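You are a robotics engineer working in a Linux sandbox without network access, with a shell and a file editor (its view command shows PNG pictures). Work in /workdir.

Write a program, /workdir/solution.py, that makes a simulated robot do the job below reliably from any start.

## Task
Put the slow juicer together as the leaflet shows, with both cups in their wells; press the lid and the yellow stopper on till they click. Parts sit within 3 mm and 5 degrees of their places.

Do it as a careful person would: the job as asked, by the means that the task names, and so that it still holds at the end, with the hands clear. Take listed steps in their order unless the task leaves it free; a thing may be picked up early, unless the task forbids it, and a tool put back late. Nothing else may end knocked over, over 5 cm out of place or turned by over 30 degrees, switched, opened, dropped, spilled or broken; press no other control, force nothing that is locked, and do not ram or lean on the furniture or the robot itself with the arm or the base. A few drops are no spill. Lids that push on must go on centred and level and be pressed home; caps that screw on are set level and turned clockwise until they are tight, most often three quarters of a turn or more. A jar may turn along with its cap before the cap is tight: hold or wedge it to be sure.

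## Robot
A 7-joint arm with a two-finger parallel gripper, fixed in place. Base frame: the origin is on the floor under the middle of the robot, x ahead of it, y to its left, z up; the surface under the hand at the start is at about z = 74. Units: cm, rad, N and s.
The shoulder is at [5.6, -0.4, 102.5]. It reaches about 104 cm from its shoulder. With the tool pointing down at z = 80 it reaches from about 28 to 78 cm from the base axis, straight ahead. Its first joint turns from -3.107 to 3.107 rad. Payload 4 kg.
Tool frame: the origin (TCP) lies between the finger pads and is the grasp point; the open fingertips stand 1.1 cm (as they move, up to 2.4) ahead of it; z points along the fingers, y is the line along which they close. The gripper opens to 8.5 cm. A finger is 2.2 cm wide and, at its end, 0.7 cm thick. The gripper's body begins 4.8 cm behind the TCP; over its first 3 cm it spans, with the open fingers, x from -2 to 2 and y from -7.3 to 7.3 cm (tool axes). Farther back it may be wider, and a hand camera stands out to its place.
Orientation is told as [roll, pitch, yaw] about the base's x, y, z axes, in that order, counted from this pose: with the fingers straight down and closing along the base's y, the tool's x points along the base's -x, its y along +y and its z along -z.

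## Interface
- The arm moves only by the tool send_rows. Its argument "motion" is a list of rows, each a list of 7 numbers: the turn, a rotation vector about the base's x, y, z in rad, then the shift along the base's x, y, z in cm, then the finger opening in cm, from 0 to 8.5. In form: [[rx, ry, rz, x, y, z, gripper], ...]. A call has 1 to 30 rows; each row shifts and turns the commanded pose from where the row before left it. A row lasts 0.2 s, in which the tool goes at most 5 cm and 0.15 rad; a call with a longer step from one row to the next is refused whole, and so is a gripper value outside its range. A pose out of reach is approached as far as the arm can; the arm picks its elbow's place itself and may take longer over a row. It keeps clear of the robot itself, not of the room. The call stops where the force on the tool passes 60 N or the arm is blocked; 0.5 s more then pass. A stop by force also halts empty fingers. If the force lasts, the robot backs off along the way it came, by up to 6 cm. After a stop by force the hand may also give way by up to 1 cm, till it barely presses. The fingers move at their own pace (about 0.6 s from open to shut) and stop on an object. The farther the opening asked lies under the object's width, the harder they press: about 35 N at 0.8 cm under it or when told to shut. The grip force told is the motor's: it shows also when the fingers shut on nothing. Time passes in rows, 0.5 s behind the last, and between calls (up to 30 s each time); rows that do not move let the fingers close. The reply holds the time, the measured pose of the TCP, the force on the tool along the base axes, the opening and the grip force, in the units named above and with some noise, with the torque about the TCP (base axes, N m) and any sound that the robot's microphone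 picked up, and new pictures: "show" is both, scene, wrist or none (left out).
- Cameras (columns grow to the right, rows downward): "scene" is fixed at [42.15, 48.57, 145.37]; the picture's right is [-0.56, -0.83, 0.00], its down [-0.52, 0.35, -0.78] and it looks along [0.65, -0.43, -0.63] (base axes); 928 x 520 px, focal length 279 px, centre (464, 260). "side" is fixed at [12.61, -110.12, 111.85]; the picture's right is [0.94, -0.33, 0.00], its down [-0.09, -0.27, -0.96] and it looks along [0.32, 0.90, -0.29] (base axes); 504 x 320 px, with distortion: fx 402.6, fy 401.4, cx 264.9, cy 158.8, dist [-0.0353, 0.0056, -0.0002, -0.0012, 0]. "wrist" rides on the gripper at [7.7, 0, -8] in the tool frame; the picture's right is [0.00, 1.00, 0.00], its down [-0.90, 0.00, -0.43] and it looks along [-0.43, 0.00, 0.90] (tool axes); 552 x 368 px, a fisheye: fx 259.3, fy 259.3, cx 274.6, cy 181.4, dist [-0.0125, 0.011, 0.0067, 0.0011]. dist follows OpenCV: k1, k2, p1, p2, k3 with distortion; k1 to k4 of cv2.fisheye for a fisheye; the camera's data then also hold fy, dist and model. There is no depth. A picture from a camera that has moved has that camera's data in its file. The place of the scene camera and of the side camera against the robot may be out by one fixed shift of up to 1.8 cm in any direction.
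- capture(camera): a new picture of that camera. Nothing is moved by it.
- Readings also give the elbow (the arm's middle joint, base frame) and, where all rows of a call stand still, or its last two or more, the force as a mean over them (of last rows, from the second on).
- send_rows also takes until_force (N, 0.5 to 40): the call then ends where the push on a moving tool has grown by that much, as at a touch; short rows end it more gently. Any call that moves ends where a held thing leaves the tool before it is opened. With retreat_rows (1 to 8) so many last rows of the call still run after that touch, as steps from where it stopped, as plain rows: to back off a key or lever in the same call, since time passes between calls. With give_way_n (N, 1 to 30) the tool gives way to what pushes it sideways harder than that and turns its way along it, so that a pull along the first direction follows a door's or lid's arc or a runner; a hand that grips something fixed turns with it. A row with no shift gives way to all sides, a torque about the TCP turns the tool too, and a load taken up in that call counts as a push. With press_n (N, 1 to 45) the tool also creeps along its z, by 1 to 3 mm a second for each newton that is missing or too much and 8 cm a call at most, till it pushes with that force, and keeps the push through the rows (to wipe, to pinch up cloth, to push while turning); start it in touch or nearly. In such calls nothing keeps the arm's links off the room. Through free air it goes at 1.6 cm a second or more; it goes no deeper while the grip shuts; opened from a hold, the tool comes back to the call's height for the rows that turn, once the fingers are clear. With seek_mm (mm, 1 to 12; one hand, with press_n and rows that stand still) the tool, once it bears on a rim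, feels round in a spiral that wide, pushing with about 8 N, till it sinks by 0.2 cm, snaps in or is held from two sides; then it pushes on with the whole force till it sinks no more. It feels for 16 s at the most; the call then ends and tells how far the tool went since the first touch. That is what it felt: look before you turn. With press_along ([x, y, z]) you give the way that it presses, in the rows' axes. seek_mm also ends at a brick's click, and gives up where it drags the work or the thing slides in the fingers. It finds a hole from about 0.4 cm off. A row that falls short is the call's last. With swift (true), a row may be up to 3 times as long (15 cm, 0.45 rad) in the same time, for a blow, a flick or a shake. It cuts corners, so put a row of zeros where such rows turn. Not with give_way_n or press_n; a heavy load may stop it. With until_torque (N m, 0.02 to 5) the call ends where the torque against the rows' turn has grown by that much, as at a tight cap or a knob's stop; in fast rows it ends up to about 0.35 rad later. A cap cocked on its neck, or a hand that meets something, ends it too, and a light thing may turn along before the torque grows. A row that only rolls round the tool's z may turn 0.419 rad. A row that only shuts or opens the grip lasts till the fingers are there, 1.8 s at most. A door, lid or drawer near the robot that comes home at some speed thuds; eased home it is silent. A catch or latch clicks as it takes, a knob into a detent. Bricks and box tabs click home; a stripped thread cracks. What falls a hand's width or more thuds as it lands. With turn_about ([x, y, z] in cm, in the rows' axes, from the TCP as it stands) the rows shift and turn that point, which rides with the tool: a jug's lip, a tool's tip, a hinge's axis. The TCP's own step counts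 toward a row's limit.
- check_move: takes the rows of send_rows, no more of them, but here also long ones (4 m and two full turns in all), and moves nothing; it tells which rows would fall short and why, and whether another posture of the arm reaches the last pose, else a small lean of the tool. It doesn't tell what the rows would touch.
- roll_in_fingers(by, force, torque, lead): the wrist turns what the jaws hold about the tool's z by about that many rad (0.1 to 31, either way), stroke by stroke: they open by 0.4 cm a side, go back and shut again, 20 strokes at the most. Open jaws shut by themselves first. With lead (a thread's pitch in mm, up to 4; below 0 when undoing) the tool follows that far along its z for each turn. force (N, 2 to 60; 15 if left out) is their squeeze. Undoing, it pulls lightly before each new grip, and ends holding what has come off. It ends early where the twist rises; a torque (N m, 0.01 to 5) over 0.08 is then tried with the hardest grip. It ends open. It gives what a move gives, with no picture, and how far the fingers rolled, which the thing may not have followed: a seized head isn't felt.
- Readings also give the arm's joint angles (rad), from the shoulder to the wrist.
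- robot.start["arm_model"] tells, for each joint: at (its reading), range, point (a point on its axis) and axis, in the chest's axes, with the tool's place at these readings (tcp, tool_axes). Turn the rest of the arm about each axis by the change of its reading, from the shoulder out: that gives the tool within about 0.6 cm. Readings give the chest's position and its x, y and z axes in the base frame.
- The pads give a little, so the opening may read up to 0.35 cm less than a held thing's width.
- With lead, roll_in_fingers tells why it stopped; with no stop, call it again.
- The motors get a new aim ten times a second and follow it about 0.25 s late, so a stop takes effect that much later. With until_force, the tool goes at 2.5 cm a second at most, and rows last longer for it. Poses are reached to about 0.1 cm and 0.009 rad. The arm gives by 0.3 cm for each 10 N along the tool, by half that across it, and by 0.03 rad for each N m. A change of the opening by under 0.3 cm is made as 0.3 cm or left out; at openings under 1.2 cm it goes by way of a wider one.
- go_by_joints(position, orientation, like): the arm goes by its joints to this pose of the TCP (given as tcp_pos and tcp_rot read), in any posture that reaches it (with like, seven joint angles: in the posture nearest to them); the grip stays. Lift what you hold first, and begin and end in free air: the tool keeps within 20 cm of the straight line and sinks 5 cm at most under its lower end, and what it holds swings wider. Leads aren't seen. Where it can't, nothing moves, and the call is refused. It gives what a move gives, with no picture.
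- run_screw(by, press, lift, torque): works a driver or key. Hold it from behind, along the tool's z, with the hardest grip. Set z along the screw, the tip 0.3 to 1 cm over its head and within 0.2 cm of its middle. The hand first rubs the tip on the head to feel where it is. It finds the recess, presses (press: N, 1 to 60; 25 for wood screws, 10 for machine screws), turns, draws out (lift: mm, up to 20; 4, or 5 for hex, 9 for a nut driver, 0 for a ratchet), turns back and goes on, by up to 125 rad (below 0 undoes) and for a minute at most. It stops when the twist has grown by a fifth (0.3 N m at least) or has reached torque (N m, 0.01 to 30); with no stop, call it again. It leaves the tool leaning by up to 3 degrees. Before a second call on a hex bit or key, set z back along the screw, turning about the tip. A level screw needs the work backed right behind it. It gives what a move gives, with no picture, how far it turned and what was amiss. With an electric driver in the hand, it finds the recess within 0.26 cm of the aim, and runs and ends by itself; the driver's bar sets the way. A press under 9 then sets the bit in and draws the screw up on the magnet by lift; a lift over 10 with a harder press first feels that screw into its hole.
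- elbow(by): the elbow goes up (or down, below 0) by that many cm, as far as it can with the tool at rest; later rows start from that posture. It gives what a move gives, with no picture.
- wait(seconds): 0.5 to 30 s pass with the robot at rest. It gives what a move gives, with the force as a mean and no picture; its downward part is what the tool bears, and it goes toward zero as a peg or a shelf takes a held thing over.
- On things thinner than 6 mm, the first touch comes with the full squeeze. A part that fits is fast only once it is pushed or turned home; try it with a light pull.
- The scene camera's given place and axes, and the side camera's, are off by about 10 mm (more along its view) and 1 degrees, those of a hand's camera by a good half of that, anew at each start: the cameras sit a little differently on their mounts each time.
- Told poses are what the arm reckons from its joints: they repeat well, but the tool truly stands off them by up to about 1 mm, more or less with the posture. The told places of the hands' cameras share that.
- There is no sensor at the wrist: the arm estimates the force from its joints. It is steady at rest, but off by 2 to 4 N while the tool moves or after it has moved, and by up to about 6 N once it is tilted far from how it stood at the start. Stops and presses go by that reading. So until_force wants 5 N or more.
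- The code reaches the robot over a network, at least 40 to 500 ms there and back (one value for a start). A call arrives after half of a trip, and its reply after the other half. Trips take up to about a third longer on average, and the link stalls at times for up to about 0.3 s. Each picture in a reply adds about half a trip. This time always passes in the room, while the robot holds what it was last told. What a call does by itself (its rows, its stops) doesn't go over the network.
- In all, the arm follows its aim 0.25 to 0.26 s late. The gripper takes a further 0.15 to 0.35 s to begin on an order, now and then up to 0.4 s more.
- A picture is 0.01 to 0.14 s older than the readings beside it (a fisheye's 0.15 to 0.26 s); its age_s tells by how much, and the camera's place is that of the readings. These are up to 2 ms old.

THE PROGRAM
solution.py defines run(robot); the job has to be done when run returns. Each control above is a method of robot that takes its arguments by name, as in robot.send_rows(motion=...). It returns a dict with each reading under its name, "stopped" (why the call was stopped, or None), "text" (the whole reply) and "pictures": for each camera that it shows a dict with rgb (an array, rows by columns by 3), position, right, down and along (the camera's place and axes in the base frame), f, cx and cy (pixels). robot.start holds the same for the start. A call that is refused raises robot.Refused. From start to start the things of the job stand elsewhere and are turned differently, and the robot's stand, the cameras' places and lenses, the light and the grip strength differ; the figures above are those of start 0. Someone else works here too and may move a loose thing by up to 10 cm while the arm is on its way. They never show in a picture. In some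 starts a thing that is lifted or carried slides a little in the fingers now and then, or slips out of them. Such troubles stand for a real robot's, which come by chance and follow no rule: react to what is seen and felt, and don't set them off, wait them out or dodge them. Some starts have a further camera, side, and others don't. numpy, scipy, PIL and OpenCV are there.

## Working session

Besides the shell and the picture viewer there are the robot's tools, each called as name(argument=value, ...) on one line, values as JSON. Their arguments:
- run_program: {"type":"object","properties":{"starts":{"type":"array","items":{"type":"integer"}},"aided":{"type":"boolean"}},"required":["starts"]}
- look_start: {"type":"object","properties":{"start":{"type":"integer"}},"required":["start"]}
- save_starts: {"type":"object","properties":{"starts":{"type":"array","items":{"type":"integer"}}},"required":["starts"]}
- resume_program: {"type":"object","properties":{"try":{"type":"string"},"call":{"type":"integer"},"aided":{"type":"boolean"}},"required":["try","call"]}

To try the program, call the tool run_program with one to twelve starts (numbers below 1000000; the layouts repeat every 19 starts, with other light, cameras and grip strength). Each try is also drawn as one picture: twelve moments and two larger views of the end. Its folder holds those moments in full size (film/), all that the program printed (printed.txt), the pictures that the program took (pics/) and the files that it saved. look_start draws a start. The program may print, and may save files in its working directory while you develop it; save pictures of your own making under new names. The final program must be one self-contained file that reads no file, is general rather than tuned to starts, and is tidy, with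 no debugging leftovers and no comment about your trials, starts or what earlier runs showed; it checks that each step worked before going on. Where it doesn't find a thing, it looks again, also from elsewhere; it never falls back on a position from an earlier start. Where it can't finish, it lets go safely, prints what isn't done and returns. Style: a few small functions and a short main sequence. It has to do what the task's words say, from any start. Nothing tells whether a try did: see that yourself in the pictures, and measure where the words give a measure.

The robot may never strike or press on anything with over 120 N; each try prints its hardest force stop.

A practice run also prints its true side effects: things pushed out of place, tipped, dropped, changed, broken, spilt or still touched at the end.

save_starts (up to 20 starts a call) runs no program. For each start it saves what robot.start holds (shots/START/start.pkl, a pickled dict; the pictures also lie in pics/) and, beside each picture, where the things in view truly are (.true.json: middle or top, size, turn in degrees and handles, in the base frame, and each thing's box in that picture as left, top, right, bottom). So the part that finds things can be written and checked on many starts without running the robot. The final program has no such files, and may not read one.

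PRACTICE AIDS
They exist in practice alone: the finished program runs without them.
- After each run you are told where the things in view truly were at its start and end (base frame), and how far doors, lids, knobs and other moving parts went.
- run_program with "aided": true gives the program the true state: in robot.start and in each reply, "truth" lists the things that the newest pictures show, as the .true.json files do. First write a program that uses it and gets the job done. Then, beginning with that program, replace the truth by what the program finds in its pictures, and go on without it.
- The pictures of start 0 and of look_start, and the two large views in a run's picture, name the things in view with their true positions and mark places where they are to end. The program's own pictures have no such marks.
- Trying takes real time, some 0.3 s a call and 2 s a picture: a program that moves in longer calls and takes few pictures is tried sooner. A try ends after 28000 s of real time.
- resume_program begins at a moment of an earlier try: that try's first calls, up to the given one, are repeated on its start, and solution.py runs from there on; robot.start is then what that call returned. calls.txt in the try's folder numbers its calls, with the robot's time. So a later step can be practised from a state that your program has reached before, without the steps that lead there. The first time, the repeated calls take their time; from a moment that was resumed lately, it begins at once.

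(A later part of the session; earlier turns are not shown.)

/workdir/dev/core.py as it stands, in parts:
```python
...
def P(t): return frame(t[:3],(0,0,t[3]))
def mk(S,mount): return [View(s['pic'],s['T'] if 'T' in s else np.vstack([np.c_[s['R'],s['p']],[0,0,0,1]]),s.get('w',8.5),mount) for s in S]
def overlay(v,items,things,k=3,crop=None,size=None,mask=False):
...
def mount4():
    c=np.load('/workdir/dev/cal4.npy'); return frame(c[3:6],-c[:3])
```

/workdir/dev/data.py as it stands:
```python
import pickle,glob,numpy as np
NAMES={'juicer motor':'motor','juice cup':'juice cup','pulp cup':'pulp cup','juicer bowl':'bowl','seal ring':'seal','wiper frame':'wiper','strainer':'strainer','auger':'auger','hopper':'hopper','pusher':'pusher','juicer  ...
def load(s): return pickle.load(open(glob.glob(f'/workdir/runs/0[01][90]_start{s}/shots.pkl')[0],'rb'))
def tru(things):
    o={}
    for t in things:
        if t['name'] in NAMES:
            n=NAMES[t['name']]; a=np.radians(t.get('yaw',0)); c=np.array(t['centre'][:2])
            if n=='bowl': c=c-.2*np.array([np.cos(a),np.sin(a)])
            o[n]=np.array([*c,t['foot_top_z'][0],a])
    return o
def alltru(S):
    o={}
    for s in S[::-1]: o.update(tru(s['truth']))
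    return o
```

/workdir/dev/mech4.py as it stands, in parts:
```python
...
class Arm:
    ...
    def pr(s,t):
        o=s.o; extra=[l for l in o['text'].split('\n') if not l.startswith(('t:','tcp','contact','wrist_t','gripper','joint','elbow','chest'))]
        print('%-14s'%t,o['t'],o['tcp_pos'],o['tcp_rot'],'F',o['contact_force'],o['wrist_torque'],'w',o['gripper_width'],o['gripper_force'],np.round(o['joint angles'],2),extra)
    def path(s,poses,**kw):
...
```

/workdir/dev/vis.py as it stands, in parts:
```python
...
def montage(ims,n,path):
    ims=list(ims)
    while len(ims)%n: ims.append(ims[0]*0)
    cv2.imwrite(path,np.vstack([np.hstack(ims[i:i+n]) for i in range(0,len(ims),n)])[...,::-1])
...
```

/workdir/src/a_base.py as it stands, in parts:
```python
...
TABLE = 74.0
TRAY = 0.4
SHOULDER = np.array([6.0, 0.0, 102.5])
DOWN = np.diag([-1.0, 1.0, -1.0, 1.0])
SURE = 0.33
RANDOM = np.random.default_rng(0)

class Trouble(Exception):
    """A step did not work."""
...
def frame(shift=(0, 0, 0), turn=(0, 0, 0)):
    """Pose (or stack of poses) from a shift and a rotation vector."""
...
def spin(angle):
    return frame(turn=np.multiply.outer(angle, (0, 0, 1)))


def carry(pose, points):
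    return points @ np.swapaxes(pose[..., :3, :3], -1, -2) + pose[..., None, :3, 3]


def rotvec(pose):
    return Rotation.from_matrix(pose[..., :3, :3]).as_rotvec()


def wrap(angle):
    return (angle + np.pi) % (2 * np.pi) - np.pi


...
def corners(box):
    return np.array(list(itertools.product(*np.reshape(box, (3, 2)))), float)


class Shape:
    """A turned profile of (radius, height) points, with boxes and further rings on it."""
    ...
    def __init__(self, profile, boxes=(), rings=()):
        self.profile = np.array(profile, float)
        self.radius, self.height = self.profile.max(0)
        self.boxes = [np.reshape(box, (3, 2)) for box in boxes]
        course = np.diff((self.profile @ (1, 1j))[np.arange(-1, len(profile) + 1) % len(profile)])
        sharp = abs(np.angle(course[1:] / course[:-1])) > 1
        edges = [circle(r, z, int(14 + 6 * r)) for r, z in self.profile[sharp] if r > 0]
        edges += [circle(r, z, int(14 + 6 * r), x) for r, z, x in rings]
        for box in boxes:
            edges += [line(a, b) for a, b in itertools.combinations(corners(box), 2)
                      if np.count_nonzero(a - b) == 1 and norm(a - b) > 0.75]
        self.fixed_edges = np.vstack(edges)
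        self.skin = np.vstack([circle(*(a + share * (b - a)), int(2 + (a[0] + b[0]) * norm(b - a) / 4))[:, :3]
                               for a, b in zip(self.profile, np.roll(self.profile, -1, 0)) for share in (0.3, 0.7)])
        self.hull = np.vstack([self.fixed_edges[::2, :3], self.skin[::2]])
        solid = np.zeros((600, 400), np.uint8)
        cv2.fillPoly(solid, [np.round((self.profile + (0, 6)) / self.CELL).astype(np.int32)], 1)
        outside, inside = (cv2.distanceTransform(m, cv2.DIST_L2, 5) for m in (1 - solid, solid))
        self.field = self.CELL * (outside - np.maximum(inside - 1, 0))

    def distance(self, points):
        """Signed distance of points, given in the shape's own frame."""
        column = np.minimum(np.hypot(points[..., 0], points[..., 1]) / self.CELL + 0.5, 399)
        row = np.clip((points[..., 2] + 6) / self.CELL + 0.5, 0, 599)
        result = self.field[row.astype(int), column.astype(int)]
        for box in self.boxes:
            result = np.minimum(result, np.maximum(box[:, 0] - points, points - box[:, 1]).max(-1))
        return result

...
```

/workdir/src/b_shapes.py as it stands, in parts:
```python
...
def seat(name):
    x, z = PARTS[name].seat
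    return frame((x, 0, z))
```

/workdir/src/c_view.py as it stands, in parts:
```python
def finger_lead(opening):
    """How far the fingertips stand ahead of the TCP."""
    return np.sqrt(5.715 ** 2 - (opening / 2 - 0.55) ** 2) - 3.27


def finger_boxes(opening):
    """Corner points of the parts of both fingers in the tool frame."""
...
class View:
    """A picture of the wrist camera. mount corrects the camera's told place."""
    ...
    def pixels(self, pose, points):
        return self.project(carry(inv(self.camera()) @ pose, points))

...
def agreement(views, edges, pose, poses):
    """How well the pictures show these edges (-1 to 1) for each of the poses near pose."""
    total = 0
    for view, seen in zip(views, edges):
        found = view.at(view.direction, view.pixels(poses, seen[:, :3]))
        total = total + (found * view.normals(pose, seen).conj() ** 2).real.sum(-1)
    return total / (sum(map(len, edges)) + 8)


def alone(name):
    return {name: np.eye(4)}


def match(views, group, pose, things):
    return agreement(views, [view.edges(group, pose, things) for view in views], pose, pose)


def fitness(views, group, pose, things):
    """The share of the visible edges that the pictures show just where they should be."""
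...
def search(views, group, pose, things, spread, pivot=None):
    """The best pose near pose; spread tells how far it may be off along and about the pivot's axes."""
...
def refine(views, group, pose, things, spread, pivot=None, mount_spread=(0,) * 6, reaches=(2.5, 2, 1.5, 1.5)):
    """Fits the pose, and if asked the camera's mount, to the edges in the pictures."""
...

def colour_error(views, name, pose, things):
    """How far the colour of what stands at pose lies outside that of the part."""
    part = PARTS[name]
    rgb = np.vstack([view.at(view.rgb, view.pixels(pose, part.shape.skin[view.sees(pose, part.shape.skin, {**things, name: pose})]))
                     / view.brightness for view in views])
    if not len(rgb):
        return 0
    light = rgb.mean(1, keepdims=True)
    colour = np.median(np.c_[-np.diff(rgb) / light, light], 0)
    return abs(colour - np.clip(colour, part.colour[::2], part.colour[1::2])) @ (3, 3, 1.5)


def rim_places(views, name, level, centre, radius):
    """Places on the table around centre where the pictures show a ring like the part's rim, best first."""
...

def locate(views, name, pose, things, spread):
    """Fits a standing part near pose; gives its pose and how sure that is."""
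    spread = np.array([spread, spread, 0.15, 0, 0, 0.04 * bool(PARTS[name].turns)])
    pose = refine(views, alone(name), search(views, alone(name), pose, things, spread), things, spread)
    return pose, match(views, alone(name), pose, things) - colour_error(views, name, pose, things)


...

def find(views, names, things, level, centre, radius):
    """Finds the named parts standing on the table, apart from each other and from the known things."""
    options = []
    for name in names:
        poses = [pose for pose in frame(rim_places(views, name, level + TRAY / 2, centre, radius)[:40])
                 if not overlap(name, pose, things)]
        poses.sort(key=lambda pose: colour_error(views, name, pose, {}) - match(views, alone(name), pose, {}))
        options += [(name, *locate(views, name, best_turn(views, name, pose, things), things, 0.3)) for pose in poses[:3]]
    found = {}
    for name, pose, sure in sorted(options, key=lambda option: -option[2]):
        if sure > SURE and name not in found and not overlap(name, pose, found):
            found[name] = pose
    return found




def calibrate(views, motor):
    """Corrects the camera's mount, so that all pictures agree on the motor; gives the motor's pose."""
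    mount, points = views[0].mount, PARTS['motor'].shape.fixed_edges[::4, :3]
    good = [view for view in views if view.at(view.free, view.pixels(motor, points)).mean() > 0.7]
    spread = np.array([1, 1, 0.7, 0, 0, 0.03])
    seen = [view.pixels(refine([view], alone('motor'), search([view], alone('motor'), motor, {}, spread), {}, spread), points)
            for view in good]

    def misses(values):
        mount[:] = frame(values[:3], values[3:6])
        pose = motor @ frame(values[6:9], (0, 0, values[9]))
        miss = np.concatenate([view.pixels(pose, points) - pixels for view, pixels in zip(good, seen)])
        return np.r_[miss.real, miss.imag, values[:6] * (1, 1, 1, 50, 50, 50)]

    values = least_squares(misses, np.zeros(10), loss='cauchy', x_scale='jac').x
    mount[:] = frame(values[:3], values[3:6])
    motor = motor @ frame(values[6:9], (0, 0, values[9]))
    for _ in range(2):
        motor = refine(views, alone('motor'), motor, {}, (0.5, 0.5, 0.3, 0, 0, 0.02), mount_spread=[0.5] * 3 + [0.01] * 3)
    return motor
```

```bash
cd /workdir && python - <<'E'
p='src/a_base.py'; s=open(p).read()
s=s.replace("SURE = 0.33\n","SURE = 0.2\nOVER_PARTS = 84.5\n")
s=s.replace('''def carry(pose, points):''','''def raised(pose, height):
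    return frame(np.multiply.outer(height, (0, 0, 1))) @ pose


def backed(tool, distance):
    return tool @ frame(np.multiply.outer(distance, (0, 0, -1)))


def carry(pose, points):''')
open(p,'w').write(s)
p='src/c_view.py'; s=open(p).read()
s=s.replace('''def locate(views, name, pose, things, spread):
    """Fits a standing part near pose; gives its pose and how sure that is."""
    spread = np.array([spread, spread, 0.15, 0, 0, 0.04 * bool(PARTS[name].turns)])
    pose = refine(views, alone(name), search(views, alone(name), pose, things, spread), things, spread)
    return pose, match(views, alone(name), pose, things) - colour_error(views, name, pose, things)
''','''def locate(views, name, pose, things, spread):
    """Fits a standing part near pose; gives its pose and how sure that is."""
    spread = (spread, spread, 0.15, 0, 0, 0.08 * bool(PARTS[name].turns))
    pose, sure = fit(views, alone(name), pose, things, spread)
    return pose, sure - colour_error(views, name, pose, things)
''')
s=s.replace('''def colour_error(''','''def fit(views, group, pose, things, spread, pivot=None):
    pose = refine(views, group, search(views, group, pose, things, spread, pivot), things, spread, pivot)
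    return pose, fitness(views, group, pose, things)


def colour_error(''')
s=s.replace('''    spread = np.array([1, 1, 0.7, 0, 0, 0.03])
    seen = [view.pixels(refine([view], alone('motor'), search([view], alone('motor'), motor, {}, spread), {}, spread), points)
            for view in good]
''','''    seen = [view.pixels(fit([view], alone('motor'), motor, {}, (1, 1, 0.7, 0, 0, 0.03))[0], points) for view in good]
''')
s=s.replace("def find(views, names, things, level, centre, radius):","def find(views, names, things, centre=(45, 0), radius=70):")
s=s.replace("rim_places(views, name, level + TRAY / 2, centre, radius)","rim_places(views, name, TABLE + TRAY / 2, centre, radius)")
open(p,'w').write(s)
E
cat > src/d_arm.py <<'E'


# ---------------------------------------------------------------- moving

def hand(opening):
    """Points all over the fingers, the gripper's body, the cameras and the wrist, in the tool frame."""
    boxes = finger_boxes(opening) + [corners(box) for box in (
        (-2, 2, -4.3, 4.3, -8, -4.8), (-3.8, 3.8, -4.3, 4.3, -15, -8), (3, 9.7, -2.2, 2.2, -11, -6),
        (3, 7.5, -4.5, 4.5, -19, -13), (-4.6, 4.6, -4.6, 4.6, -25, -15), (-5, 5, -5, 5, -36, -25))]
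    shares = np.array(list(itertools.product(np.linspace(0, 1, 4), repeat=3)))
    return np.vstack([box[0] + shares * (box[-1] - box[0]) for box in boxes])


def azimuth(pose):
    return np.arctan2(pose[..., 1, 3] - SHOULDER[1], pose[..., 0, 3] - SHOULDER[0])


def posture(tool):
    """With the elbow up: the wrist's distance from the shoulder, its bend and its twist, and the elbow's height."""
    reach = backed(tool, 31)[..., :3, 3] - SHOULDER
    length = norm(reach, axis=-1, keepdims=True)
    up = (0, 0, 1) - reach * reach[..., 2:] / length ** 2
    cos = np.clip((length ** 2 + FOREARM ** 2 - UPPER_ARM ** 2) / (2 * length * FOREARM), -1, 1)
    forearm = cos * reach / length - np.sqrt(1 - cos ** 2) * up / norm(up, axis=-1, keepdims=True)
    x, y, z = np.einsum('...i,...ij->j...', forearm, tool[..., :3, :3])
    return length[..., 0], np.arccos(z), np.arctan2(y, x), (SHOULDER + reach - FOREARM * forearm)[..., 2]


def eased(tools):
    """Leans the hand outward about the TCP wherever the arm could not reach otherwise."""
    for _ in range(40):
        length, bend, *_ = posture(tools)
        lean = 0.02 * ((length > 72) | (bend > 1.93))
        pivot = frame(tools[..., :3, 3]) @ spin(azimuth(tools))
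        tools = pivot @ frame(turn=np.multiply.outer(lean, (0, -1, 0))) @ inv(pivot) @ tools
    return tools


def arc(start, goal):
    """Poses from start to goal that swing about the base and never wind up the wrist."""
    ends = []
    for tool in (start, goal):
        twist = posture(tool)[2]
        swivel = twist + wrap(azimuth(tool) + np.pi - np.arctan2(-tool[0, 1], tool[1, 1]) - twist)
        tilt = rotvec(spin(swivel - azimuth(tool) - np.pi) @ tool @ DOWN)
        ends.append([azimuth(tool), norm((tool[:3, 3] - SHOULDER)[:2]), tool[2, 3], swivel, *tilt])
    angle, radius, height, swivel, *tilt = np.abs(np.subtract(*ends))
    count = 2 + int(max(norm((ends[0][1] * angle, radius)) / 3, (angle + swivel + norm(tilt)) / 0.13))
    return np.array([frame((*SHOULDER[:2], height), (0, 0, angle)) @ frame((radius, 0, 0), (0, 0, np.pi - swivel))
                     @ frame(turn=tilt) @ DOWN for angle, radius, height, swivel, *tilt in np.linspace(*ends, count)])


def viewpoint(point, distance, swivel, tilt):
    """A tool pose from which the camera looks at point."""
    at = frame(point)
    return eased(at @ spin(azimuth(at) + np.pi + swivel) @ frame(turn=(0, tilt, 0)) @ DOWN
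                 @ frame((0.225 * distance - 7.7, 0, 8 - 0.974 * distance)))


class Arm:
    """The robot, with what it holds and the things that it has to keep clear of."""

    def __init__(self, robot, things):
        self.robot, self.things = robot, things
        self.mount, self.opening, self.held = np.eye(4), 8.5, {}
        self.read(robot.start)
        self.aim = self.pose

    def read(self, reply):
        self.reply, self.width = reply, reply['gripper_width']
        self.pose = frame(reply['tcp_pos'], Rotation.from_euler('xyz', reply['tcp_rot']).as_rotvec()) @ DOWN

    def swing_to(self, tool):
        self.read(self.robot.go_by_joints(position=tool[:3, 3].tolist(), like=[-0.2, 0, 0, 1.7, 0, 0.9, 0],
                                          orientation=Rotation.from_matrix((tool @ DOWN)[:3, :3]).as_euler('xyz').tolist()))
        self.aim = self.pose

    def go(self, *poses, step=4.0, **options):
        """Moves through the poses; tells whether nothing stopped it."""
        rows = []
        for pose in poses:
            change = np.r_[rotvec(pose @ inv(self.aim)), (pose - self.aim)[:3, 3]]
            count = 1 + int(max(norm(change[:3]) / 0.145, norm(change[3:]) / step))
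            rows += count * [[*map(float, change / count), self.opening]]
            self.aim = pose
        for first in range(0, len(rows), 30):
            self.read(self.robot.send_rows(motion=rows[first:first + 30], **options))
            if self.reply['stopped'] or 'short' in self.reply['text']:
                self.aim = self.pose
                return False
        return True

    def settle(self, goal):
        """Goes to a pose in free air, and takes out what the arm misses it by."""
        for _ in range(3):
            self.aim = self.pose
            self.go(goal, step=1.5)
            if norm((self.pose - goal)[:3, 3]) < 0.07:
                break

    def grip(self, opening):
        self.opening = float(opening)
        self.go(self.aim)

    def shortfall(self, tools):
        """By how much the hand and its load would have to rise to pass over everything."""
        points = carry(tools, np.vstack([hand(self.opening)] + [carry(place, PARTS[name].shape.hull)
                                                                for name, place in self.held.items()]))
        roof = OVER_PARTS
        for name, pose in self.things.items():
            shape = PARTS[name].shape
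            beside = norm(points[..., :2] - pose[:2, 3], axis=-1) - shape.radius - 4
            roof = np.maximum(roof, pose[2, 3] + shape.height + 1.7 - 1.5 * np.maximum(beside, 0))
        return np.maximum((roof - points[..., 2]).max(-1), 0)

    def above(self, tool):
        return raised(tool, self.shortfall(tool))

    def standoff(self, tool):
        """The nearest pose straight back from tool at which the hand is over everything."""
        options = backed(tool, np.arange(4, 30))
        return options[self.shortfall(options).argmin()]

    def travel(self, goal):
        """Rises, swings over everything and comes down at goal."""
        path = arc(self.aim, goal)
        height = path[:, 2, 3] + self.shortfall(path)
        height = np.minimum(np.maximum.accumulate(height), np.maximum.accumulate(height[::-1])[::-1])
        path = eased(raised(path, height - path[:, 2, 3]))
        if not self.go(path[0], *path, path[-1], eased(goal)):
            raise Trouble(f'the arm was stopped on its way: {self.reply["stopped"]}')
        if self.reply['elbow'][2] < posture(self.pose)[3] - 5:
            self.read(self.robot.elbow(by=30))

    def look(self):
        return View(self.robot.capture(camera='wrist')['pictures']['wrist'], self.pose, self.width, self.mount)

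    def look_from(self, tools):
        views = []
        for tool in tools:
            self.travel(self.above(tool))
            views.append(self.look())
        return views

    def look_at(self, tool):
        """Two views of what lies between the fingers at the pose tool."""
        near = self.standoff(tool)
        side = 7 * np.sign(near[2, 1] + 0.01 * (SHOULDER - near[:3, 3]) @ near[:3, 1])
        return self.look_from([near @ frame((0, side, -2)), near])


# ---------------------------------------------------------------- choosing a grasp

SPINS = 48


def grasps(name):
    """Tool poses in the part's frame: a row for each way to hold it, a column for each turn about its axis."""
    part = PARTS[name]
    radius, height, lean = part.grip
    ways = [frame((0, side * radius, height + 1.1 * abs(np.sin(pitch))), (-side * lean, 0, 0))
            @ backed(frame(turn=(0, pitch, 0)) @ DOWN, finger_lead(part.width))
            for side in ((1, -1) if radius else (1,)) for pitch in (0, 0.15, -0.15, 0.3, -0.3, 0.45, 0.6)]
    return spin(np.arange(SPINS) * 2 * np.pi / SPINS) @ np.array(ways)[:, None]


def cost(tools, opening, things):
    """How awkward tool poses are for the arm, and how near they bring the hand to the table or to things."""
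    total = 0.5 * (1 + tools[..., 2, 2])
    for pose in (tools, raised(tools, 3)):
        length, bend, twist, _ = posture(pose)
        total = total + 0.03 * twist ** 2 + sum(share ** 24 for share in ((length - 49.5) / 22.5, (bend - 1.08) / 0.85, twist / 2.6))
    points = hand(opening)
    margin = np.minimum(0.6 + 0.2 * (finger_lead(opening) - points[:, 2]), 2.5)
    total = total + 5 * np.maximum(0.5 - ((carry(tools, points)[..., 2] - TABLE - TRAY) / margin).min(-1), 0) ** 2
    for name, pose in things.items():
        if norm((tools - pose)[..., :2, 3], axis=-1).min() < (35 if pose[2, 3] > TABLE + 5 else 22):
            for back in (0, 3, 8):
                room = (PARTS[name].shape.distance(carry(inv(pose) @ backed(tools, back), points)) / margin).min(-1)
                total = total + 5 * np.maximum(1 - room, 0) ** 2
    return total


def choose_grasp(name, things):
    """The grasp that suits both taking the part and putting it in its seat."""
    part, options = PARTS[name], grasps(name)
    others = {other: pose for other, pose in things.items() if other != name}
    taking = cost(things[name] @ options, part.opening, others)
    putting = cost(things['motor'] @ seat(name) @ options, part.opening, others)
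    putting = np.min([np.roll(putting, k, 1) for k in range(0, SPINS, SPINS // (part.turns or SPINS))], 0)
    return things[name] @ options[np.unravel_index((taking + putting).argmin(), taking.shape)]


def choose_seat(name, held, things):
    """The part's place in the motor's frame, turned as best suits the way it is held."""
    count = PARTS[name].turns or SPINS
    options = seat(name) @ spin(np.arange(count) * 2 * np.pi / count)
    return options[cost(things['motor'] @ options @ inv(held), PARTS[name].opening, things).argmin()]
E
sed -i 's/^DOWN = /UPPER_ARM, FOREARM = 42.1, 31.4\nDOWN = /' src/a_base.py
cat > /tmp/t7.py <<'E'
exec(open('/workdir/dev/core.py').read())
import time
np.set_printoptions(precision=2,suppress=True,linewidth=200)
def room(tool,op,things):
    pts=carry(tool,hand(op)); return min((PARTS[n].shape.distance(carry(inv(p),pts)).min(),n) for n,p in things.items())
R={}
for s in range(19+int(sys.argv[1]),38,2):
    things={n:P(t) for n,t in alltru(load(s)[:5]).items()}
    for name in list(PARTS)[1:]:
        t0=time.time(); g=choose_grasp(name,things); t1=time.time()-t0
        held=inv(g)@things.pop(name); op=PARTS[name].opening
        st=choose_seat(name,held,things); q=things['motor']@st@inv(held)
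        R.setdefault(name,[]).append((s,cost(g,op,things),cost(q,op,things),np.arccos(-g[2,2]),*posture(g)[:3],*posture(q)[:3],room(g,op,things)[0],room(q,op,things)[0],t1))
        things[name]=things['motor']@st
pickle.dump(R,open('/tmp/R%s.pkl'%sys.argv[1],'wb'))
E
export OMP_NUM_THREADS=1; time (python /tmp/t7.py 0 & python /tmp/t7.py 1; wait); python - <<'E'
import pickle,numpy as np
np.set_printoptions(precision=2,suppress=True,linewidth=200)
A=pickle.load(open('/tmp/R0.pkl','rb'));B=pickle.load(open('/tmp/R1.pkl','rb'))
print('cpick cplace tilt L bend twist L bend twist room room t')
for n in A:
    r=np.array(A[n]+B[n])[:,1:]; print('%-10s'%n,r.min(0)); print(' '*10,r.max(0))
E
```

```text
cpick cplace tilt L bend twist L bend twist room room t
pulp cup   [ 0.    0.     nan 36.56  0.51 -0.07 35.17  0.51 -0.86  2.56  1.05  0.22]
           [ 0.01  0.05   nan 66.19  1.19  0.06 65.08  1.17  0.74  9.43  3.7   0.9 ]
juice cup  [ 0.    0.    0.   53.36  0.82 -0.07 36.62  0.44 -1.22  5.34  1.05  0.36]
           [ 0.04  0.11  0.3  68.28  1.23  0.07 65.89  1.15  0.95  6.38  3.15  0.8 ]
bowl       [ 0.    0.     nan 42.96  0.71 -1.12 44.28  0.87 -0.6   1.42  2.51  1.28]
           [ 0.09  0.1    nan 64.63  1.14  0.52 66.76  1.35  1.23  9.34  2.67  2.58]
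stopper    [ 0.01  0.    0.   38.91  0.43 -1.14 37.31  0.64 -1.07  1.79  0.65  0.58]
           [ 0.12  0.35  0.3  56.92  0.92  1.16 65.96  1.4   1.26  2.9   0.75  1.55]
seal       [ 0.    2.    0.   45.38  0.58 -0.38 41.95  0.78 -0.04  1.48  0.35  0.65]
           [ 0.51  2.    0.   65.53  1.1   1.37 62.79  1.19  0.07  2.71  0.35  1.73]
wiper      [ 0.01  2.7   0.15 35.69  0.44 -0.29 48.74  1.   -0.3   2.45  0.16  1.51]
           [ 0.01  2.71  0.15 56.63  1.07  0.33 66.43  1.51  0.39 10.92  0.16  3.13]
strainer   [ 0.02  0.7   0.3  50.31  0.49 -0.33 35.47  0.55 -0.08  3.06  0.38  2.55]
           [ 0.05  0.7   0.3  67.79  1.43  0.27 56.47  1.43  0.07  9.32  0.38  5.53]
auger      [ 0.    0.6   0.   52.09  0.85 -0.07 44.55  0.93 -0.04  2.88  0.55  0.81]
           [ 0.01  0.6   0.15 67.28  1.26  0.07 62.57  1.28  0.07  4.99  0.55  1.96]
lid        [ 0.    0.    0.   63.45  0.48 -0.1  32.78  0.39 -0.09 10.87  2.35  0.67]
           [ 0.09  0.13  0.6  68.49  1.2   0.08 51.21  1.12  0.79 14.03  2.45  1.99]
hopper     [ 0.16  0.15  0.78 45.52  1.14 -1.13 32.51  0.57 -0.46  4.27  1.63  1.73]
           [ 0.22  0.16  0.78 62.55  1.32  0.99 45.92  1.01  0.38 13.55  1.63  5.01]
pusher     [ 0.    0.45   nan 45.66  0.71 -0.05 48.62  1.19 -0.04 10.26  0.42  0.77]
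           [ 0.01  0.46   nan 64.07  1.14  0.06 65.76  1.49  0.07 13.55  0.42  2.19]/tmp/t7.py:13: RuntimeWarning: invalid value encountered in arccos
  R.setdefault(name,[]).append((s,cost(g,op,things),cost(q,op,things),np.arccos(-g[2,2]),*posture(g)[:3],*posture(q)[:3],room(g,op,things)[0],room(q,op,things)[0],t1))
/tmp/t7.py:13: RuntimeWarning: invalid value encountered in arccos
  R.setdefault(name,[]).append((s,cost(g,op,things),cost(q,op,things),np.arccos(-g[2,2]),*posture(g)[:3],*posture(q)[:3],room(g,op,things)[0],room(q,op,things)[0],t1))

real	3m5.029s
user	5m1.364s
sys	0m37.936s
```

```bash
cd /workdir && python - <<'E'
p='src/d_arm.py'; s=open(p).read()
a=s.index('def cost('); b=s.index('def choose_grasp')
s=s[:a]+'''def cost(tools, opening, things):
    """How awkward tool poses are for the arm, and how near they bring the hand to the table or to things."""
    total = 3 * (1 + tools[..., 2, 2])
    for pose in (tools, raised(tools, 3)):
        length, bend, twist, _ = posture(pose)
        shares = np.array([(length - 49.5) / 22.5, (bend - 1.08) / 0.85, twist / 2.6])
        total = total + 0.03 * twist ** 2 + (shares ** 24).sum(0)
    points = hand(opening)
    margin = np.float32(np.minimum(0.6 + 0.2 * (finger_lead(opening) - points[:, 2]), 2.5))
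    for back in (0, 3, 8):
        cloud = np.float32(carry(backed(tools, back), points))
        total = total + 5 * np.maximum(0.5 - ((cloud[..., 2] - TABLE - TRAY) / margin).min(-1), 0) ** 2
        for name, pose in things.items():
            shape = PARTS[name].shape
            near = np.nonzero((abs(cloud[..., 0] - pose[0, 3]) < shape.size + 2.5) & (abs(cloud[..., 1] - pose[1, 3]) < shape.size + 2.5)
                              & (cloud[..., 2] < shape.top(pose) + 2.5))
            room = np.ones(total.shape)
            np.minimum.at(room.reshape(-1), np.ravel_multi_index(near[:-1], total.shape),
                          shape.distance(carry(inv(pose), cloud[near])) / margin[near[-1]])
            total = total + 5 * (1 - room) ** 2
    return total


'''+s[b:]
s=s.replace("putting = cost(things['motor'] @ seat(name) @ options,","putting = cost(raised(things['motor'] @ seat(name) @ options, 0.5),")
s=s.replace("cost(things['motor'] @ options @ inv(held), PARTS","cost(raised(things['motor'] @ options @ inv(held), 0.5), PARTS")
s=s.replace("pose[2, 3] + shape.height + 1.7","shape.top(pose) + 1.7")
open(p,'w').write(s)
p='src/a_base.py'; s=open(p).read()
s=s.replace('''        solid = np.zeros''','''        self.size = max(self.height, norm(self.hull[:, :2], axis=1).max())
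        solid = np.zeros''')
s=s.replace('''    def distance(self''','''    def top(self, pose):
        return carry(pose, self.hull)[:, 2].max()

    def distance(self''')
open(p,'w').write(s)
E
sed -i 's/cost(g,op,things),cost(q,op,things),np.arccos(-g\[2,2\])/cost(g[None],op,things)[0],cost(raised(q,.5)[None],op,things)[0],np.arccos(min(1,-g[2,2]))/' /tmp/t7.py
export OMP_NUM_THREADS=1; time (python /tmp/t7.py 0 & python /tmp/t7.py 1; wait); cat > /tmp/t7b.py <<'E'
import pickle,numpy as np
np.set_printoptions(precision=2,suppress=True,linewidth=200)
A=pickle.load(open('/tmp/R0.pkl','rb'));B=pickle.load(open('/tmp/R1.pkl','rb'))
print('cpick cplace tilt L bend twist L bend twist room room t')
for n in A:
    r=np.array(A[n]+B[n])[:,1:]; print('%-10s'%n,r.min(0)); print(' '*10,r.max(0))
E
python /tmp/t7b.py
```

```text
cpick cplace tilt L bend twist L bend twist room room t
pulp cup   [ 0.    0.    0.   36.56  0.51 -0.07 35.17  0.51 -0.73  2.56  0.9   0.24]
           [ 0.03  0.04  0.15 66.19  1.19  0.06 67.69  1.26  0.82  9.43  3.7   0.41]
juice cup  [ 0.    0.    0.   53.36  0.85 -0.07 36.62  0.48 -0.65  5.34  0.9   0.26]
           [ 0.17  0.08  0.15 69.31  1.29  0.07 65.89  1.15  0.95  6.38  3.15  0.44]
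bowl       [ 0.    0.    0.   42.53  0.67 -1.58 42.08  0.84 -0.6   2.08  2.51  0.41]
           [ 0.15  0.15  0.15 66.23  1.18  0.52 66.76  1.35  1.39  9.34  2.58  0.78]
stopper    [ 0.03  0.    0.   38.91  0.43 -1.23 37.31  0.64 -0.94  1.71  0.66  0.26]
           [ 0.12  0.13  0.15 56.92  0.86  1.18 65.96  1.27  1.26  2.9   0.75  0.43]
seal       [ 0.    1.95  0.   45.38  0.58 -0.38 41.95  0.78 -0.04  1.48  0.35  0.29]
           [ 0.51  1.95  0.   65.53  1.1   1.37 62.79  1.19  0.07  2.71  0.35  0.58]
wiper      [ 0.    0.    0.   32.68  0.45 -0.4  43.07  0.92 -0.33  3.25  0.15  0.4 ]
           [ 0.01  0.01  0.   52.46  0.83  0.41 62.72  1.27  0.36 10.62  0.15  1.29]
strainer   [ 0.    0.    0.   54.46  0.89 -0.5  44.4   0.69 -0.08  2.95  0.29  0.45]
           [ 0.16  0.13  0.3  67.79  1.26  0.48 59.05  1.2   0.07 10.74  0.38  1.12]
auger      [ 0.    0.01  0.   52.09  0.85 -0.07 44.55  0.94 -0.04  3.26  0.55  0.21]
           [ 0.04  0.04  0.15 67.84  1.28  0.07 62.57  1.28  0.07  4.99  0.55  0.33]
lid        [ 0.    0.    0.   64.64  0.7  -0.08 37.37  0.52 -0.06 12.26  2.4   0.16]
           [ 0.46  0.3   0.45 69.55  1.2   0.08 54.22  1.12  0.11 14.03  2.45  0.29]
hopper     [ 0.87  0.85  0.77 46.24  1.14 -1.05 32.33  0.48 -0.42  3.72  1.65  0.38]
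           [ 0.94  0.86  0.77 64.27  1.36  1.27 44.96  0.99  0.59 13.55  1.65  0.75]
pusher     [ 0.    0.    0.   45.66  0.71 -0.05 48.62  1.19 -0.04 10.26  0.42  0.16]
           [ 0.    0.04  0.   64.07  1.14  0.06 67.44  1.55  0.07 13.55  0.42  0.32]
real	0m46.978s
user	1m24.065s
sys	0m1.336s
```

```bash
cd /workdir && cat > /tmp/t8.py <<'E'
exec(open('/workdir/dev/core.py').read())
np.set_printoptions(precision=2,suppress=True,linewidth=200)
S=pickle.load(open('/workdir/runs/007_start4/shots.pkl','rb')); mount=mount4(); ims=[]
for name,k in (('seal',4),('stopper',3)):
  pre,shut,lift,hov,down,off=S[6*k:6*k+6]; Vp,Vs,Vl,Vh,Vd,Vo=mk([pre,shut,lift,hov,down,off],mount)
  held=inv(Vs.tool)@P(tru(pre['truth'])[name])
  for v,s in ((Vl,lift),(Vh,hov)):
    best=None
    for sx in (1,1.05,1.1,1.15,1.2,1.25):
        R=np.eye(4); R[:3,:3]=held[:3,:3]; Sx=R.T@np.diag([sx,s['w']/PARTS[name].width,1,1])@R
        q=v.tool@held; piv=v.tool@frame((0,0,1.5)); r,f=fit([v],{name:Sx},q,{},(.3,.1,.3,.03,.1,.03),piv); d=inv(piv)@r@inv(q)@piv
        print(name,s['w'],sx,d[:3,3],rotvec(d),'%.2f'%f)
        if best is None or f>best[0]: best=(f,r@Sx)
    ims.append(overlay(v,{name:best[1]},{},k=4,crop=1.5,size=450))
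montage(ims,4,'/tmp/a.png')
E
python /tmp/t8.py
```

```text
seal 2.79 1 [ 0.19  0.   -0.11] [ 0.01 -0.03  0.  ] 0.40
seal 2.79 1.05 [-0.02 -0.    0.12] [ 0.01 -0.01 -0.02] 0.37
seal 2.79 1.1 [-0.11 -0.    0.17] [0.01 0.05 0.01] 0.32
seal 2.79 1.15 [-0.22  0.01  0.31] [ 0.03  0.07 -0.02] 0.32
seal 2.79 1.2 [-0.3  -0.01  0.31] [-0.01  0.13 -0.01] 0.26
seal 2.79 1.25 [-0.24 -0.05  0.16] [-0.02  0.18  0.  ] 0.26
seal 2.79 1 [ 0.2  -0.   -0.21] [-0.01 -0.01 -0.  ] 0.39
seal 2.79 1.05 [ 0.03  0.02 -0.03] [ 0.01  0.02 -0.01] 0.37
seal 2.79 1.1 [-0.13  0.02  0.13] [ 0.02  0.05 -0.01] 0.32
seal 2.79 1.15 [-0.17  0.02  0.16] [0.01 0.09 0.01] 0.29
seal 2.79 1.2 [-0.24  0.01  0.17] [-0.01  0.14  0.01] 0.25
seal 2.79 1.25 [-0.37  0.01  0.32] [-0.    0.16 -0.  ] 0.23
stopper 1.88 1 [ 0.09 -0.01 -0.04] [ 0.01  0.08 -0.02] 0.48
stopper 1.88 1.05 [-0.08 -0.02  0.14] [-0.    0.1  -0.03] 0.51
stopper 1.88 1.1 [-0.26 -0.03  0.34] [-0.02  0.11 -0.02] 0.53
stopper 1.88 1.15 [-0.37 -0.03  0.46] [ 0.    0.13 -0.02] 0.51
stopper 1.88 1.2 [-0.49 -0.05  0.59] [-0.01  0.15  0.01] 0.46
stopper 1.88 1.25 [-0.32 -0.04  0.65] [-0.01 -0.13 -0.  ] 0.23
stopper 2.24 1 [-0.12 -0.04  0.08] [0.   0.04 0.02] 0.43
stopper 2.24 1.05 [-0.23 -0.05  0.2 ] [ 0.    0.07 -0.02] 0.43
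stopper 2.24 1.1 [-0.36 -0.05  0.35] [-0.01  0.09 -0.01] 0.40
stopper 2.24 1.15 [-0.44 -0.06  0.45] [ 0.01  0.12 -0.01] 0.39
stopper 2.24 1.2 [-0.12  0.01  0.36] [ 0.01 -0.12  0.  ] 0.30
stopper 2.24 1.25 [-0.1  -0.03 -0.27] [-0.    0.05  0.01] 0.24
```

View /tmp/a.png

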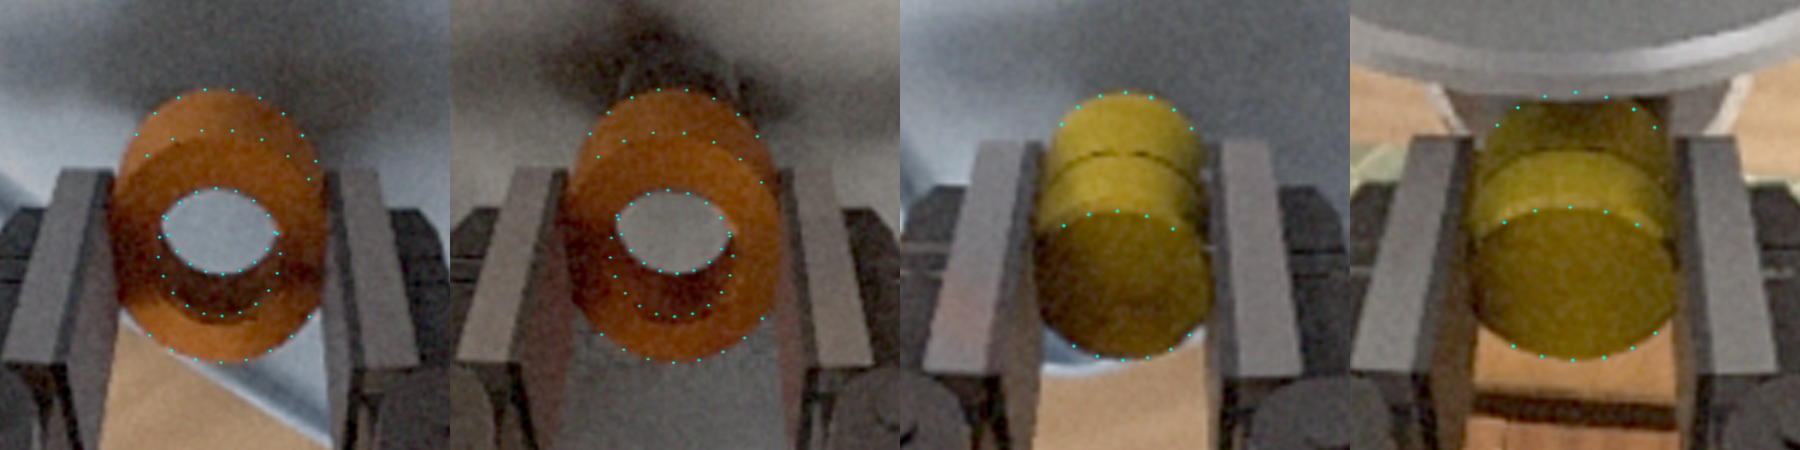

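```bash
cd /workdir && cat > /tmp/t9.py <<'E'
exec(open('/workdir/dev/core.py').read())
np.set_printoptions(precision=2,suppress=True,linewidth=200)
S=pickle.load(open('/workdir/runs/007_start4/shots.pkl','rb')); mount=mount4(); name='stopper';k=3
pre,shut,lift,hov,down,off=S[6*k:6*k+6]; Vp,Vs,Vl,Vh,Vd,Vo=mk([pre,shut,lift,hov,down,off],mount)
held=inv(Vs.tool)@P(tru(pre['truth'])[name])
for z in np.arange(.6,1.4,.05):
    PARTS[name].shape=Shape([(0, 0), (1.12, 0), (1.12, 1.93), (0, 2)],rings=[(1.12,z,0)]); o=[]
    for v,s in ((Vp,None),(Vl,lift),(Vh,hov)):
        sy=s['w']/2.24 if s else 1
        R=np.eye(4); R[:3,:3]=held[:3,:3]; Sx=R.T@np.diag([1.2-.2*sy,sy,1,1])@R
        q=v.tool@held if s else Vs.tool@held; r,f=fit([v],{name:Sx},q,{},(.1,.1,.1,.01,.01,.01)); o+=[f]
    print('%.2f'%z,np.array(o))
E
python /tmp/t9.py
```

```text
0.60 [0.45 0.32 0.25]
0.65 [0.43 0.32 0.29]
0.70 [0.43 0.14 0.28]
0.75 [0.44 0.16 0.29]
0.80 [0.44 0.19 0.26]
0.85 [0.44 0.19 0.28]
0.90 [0.44 0.18 0.31]
0.95 [0.44 0.34 0.31]
1.00 [0.43 0.34 0.32]
1.05 [0.43 0.37 0.38]
1.10 [0.43 0.36 0.36]
1.15 [0.45 0.35 0.36]
1.20 [0.45 0.39 0.34]
1.25 [0.45 0.39 0.3 ]
1.30 [0.46 0.38 0.28]
1.35 [0.45 0.37 0.26]
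```

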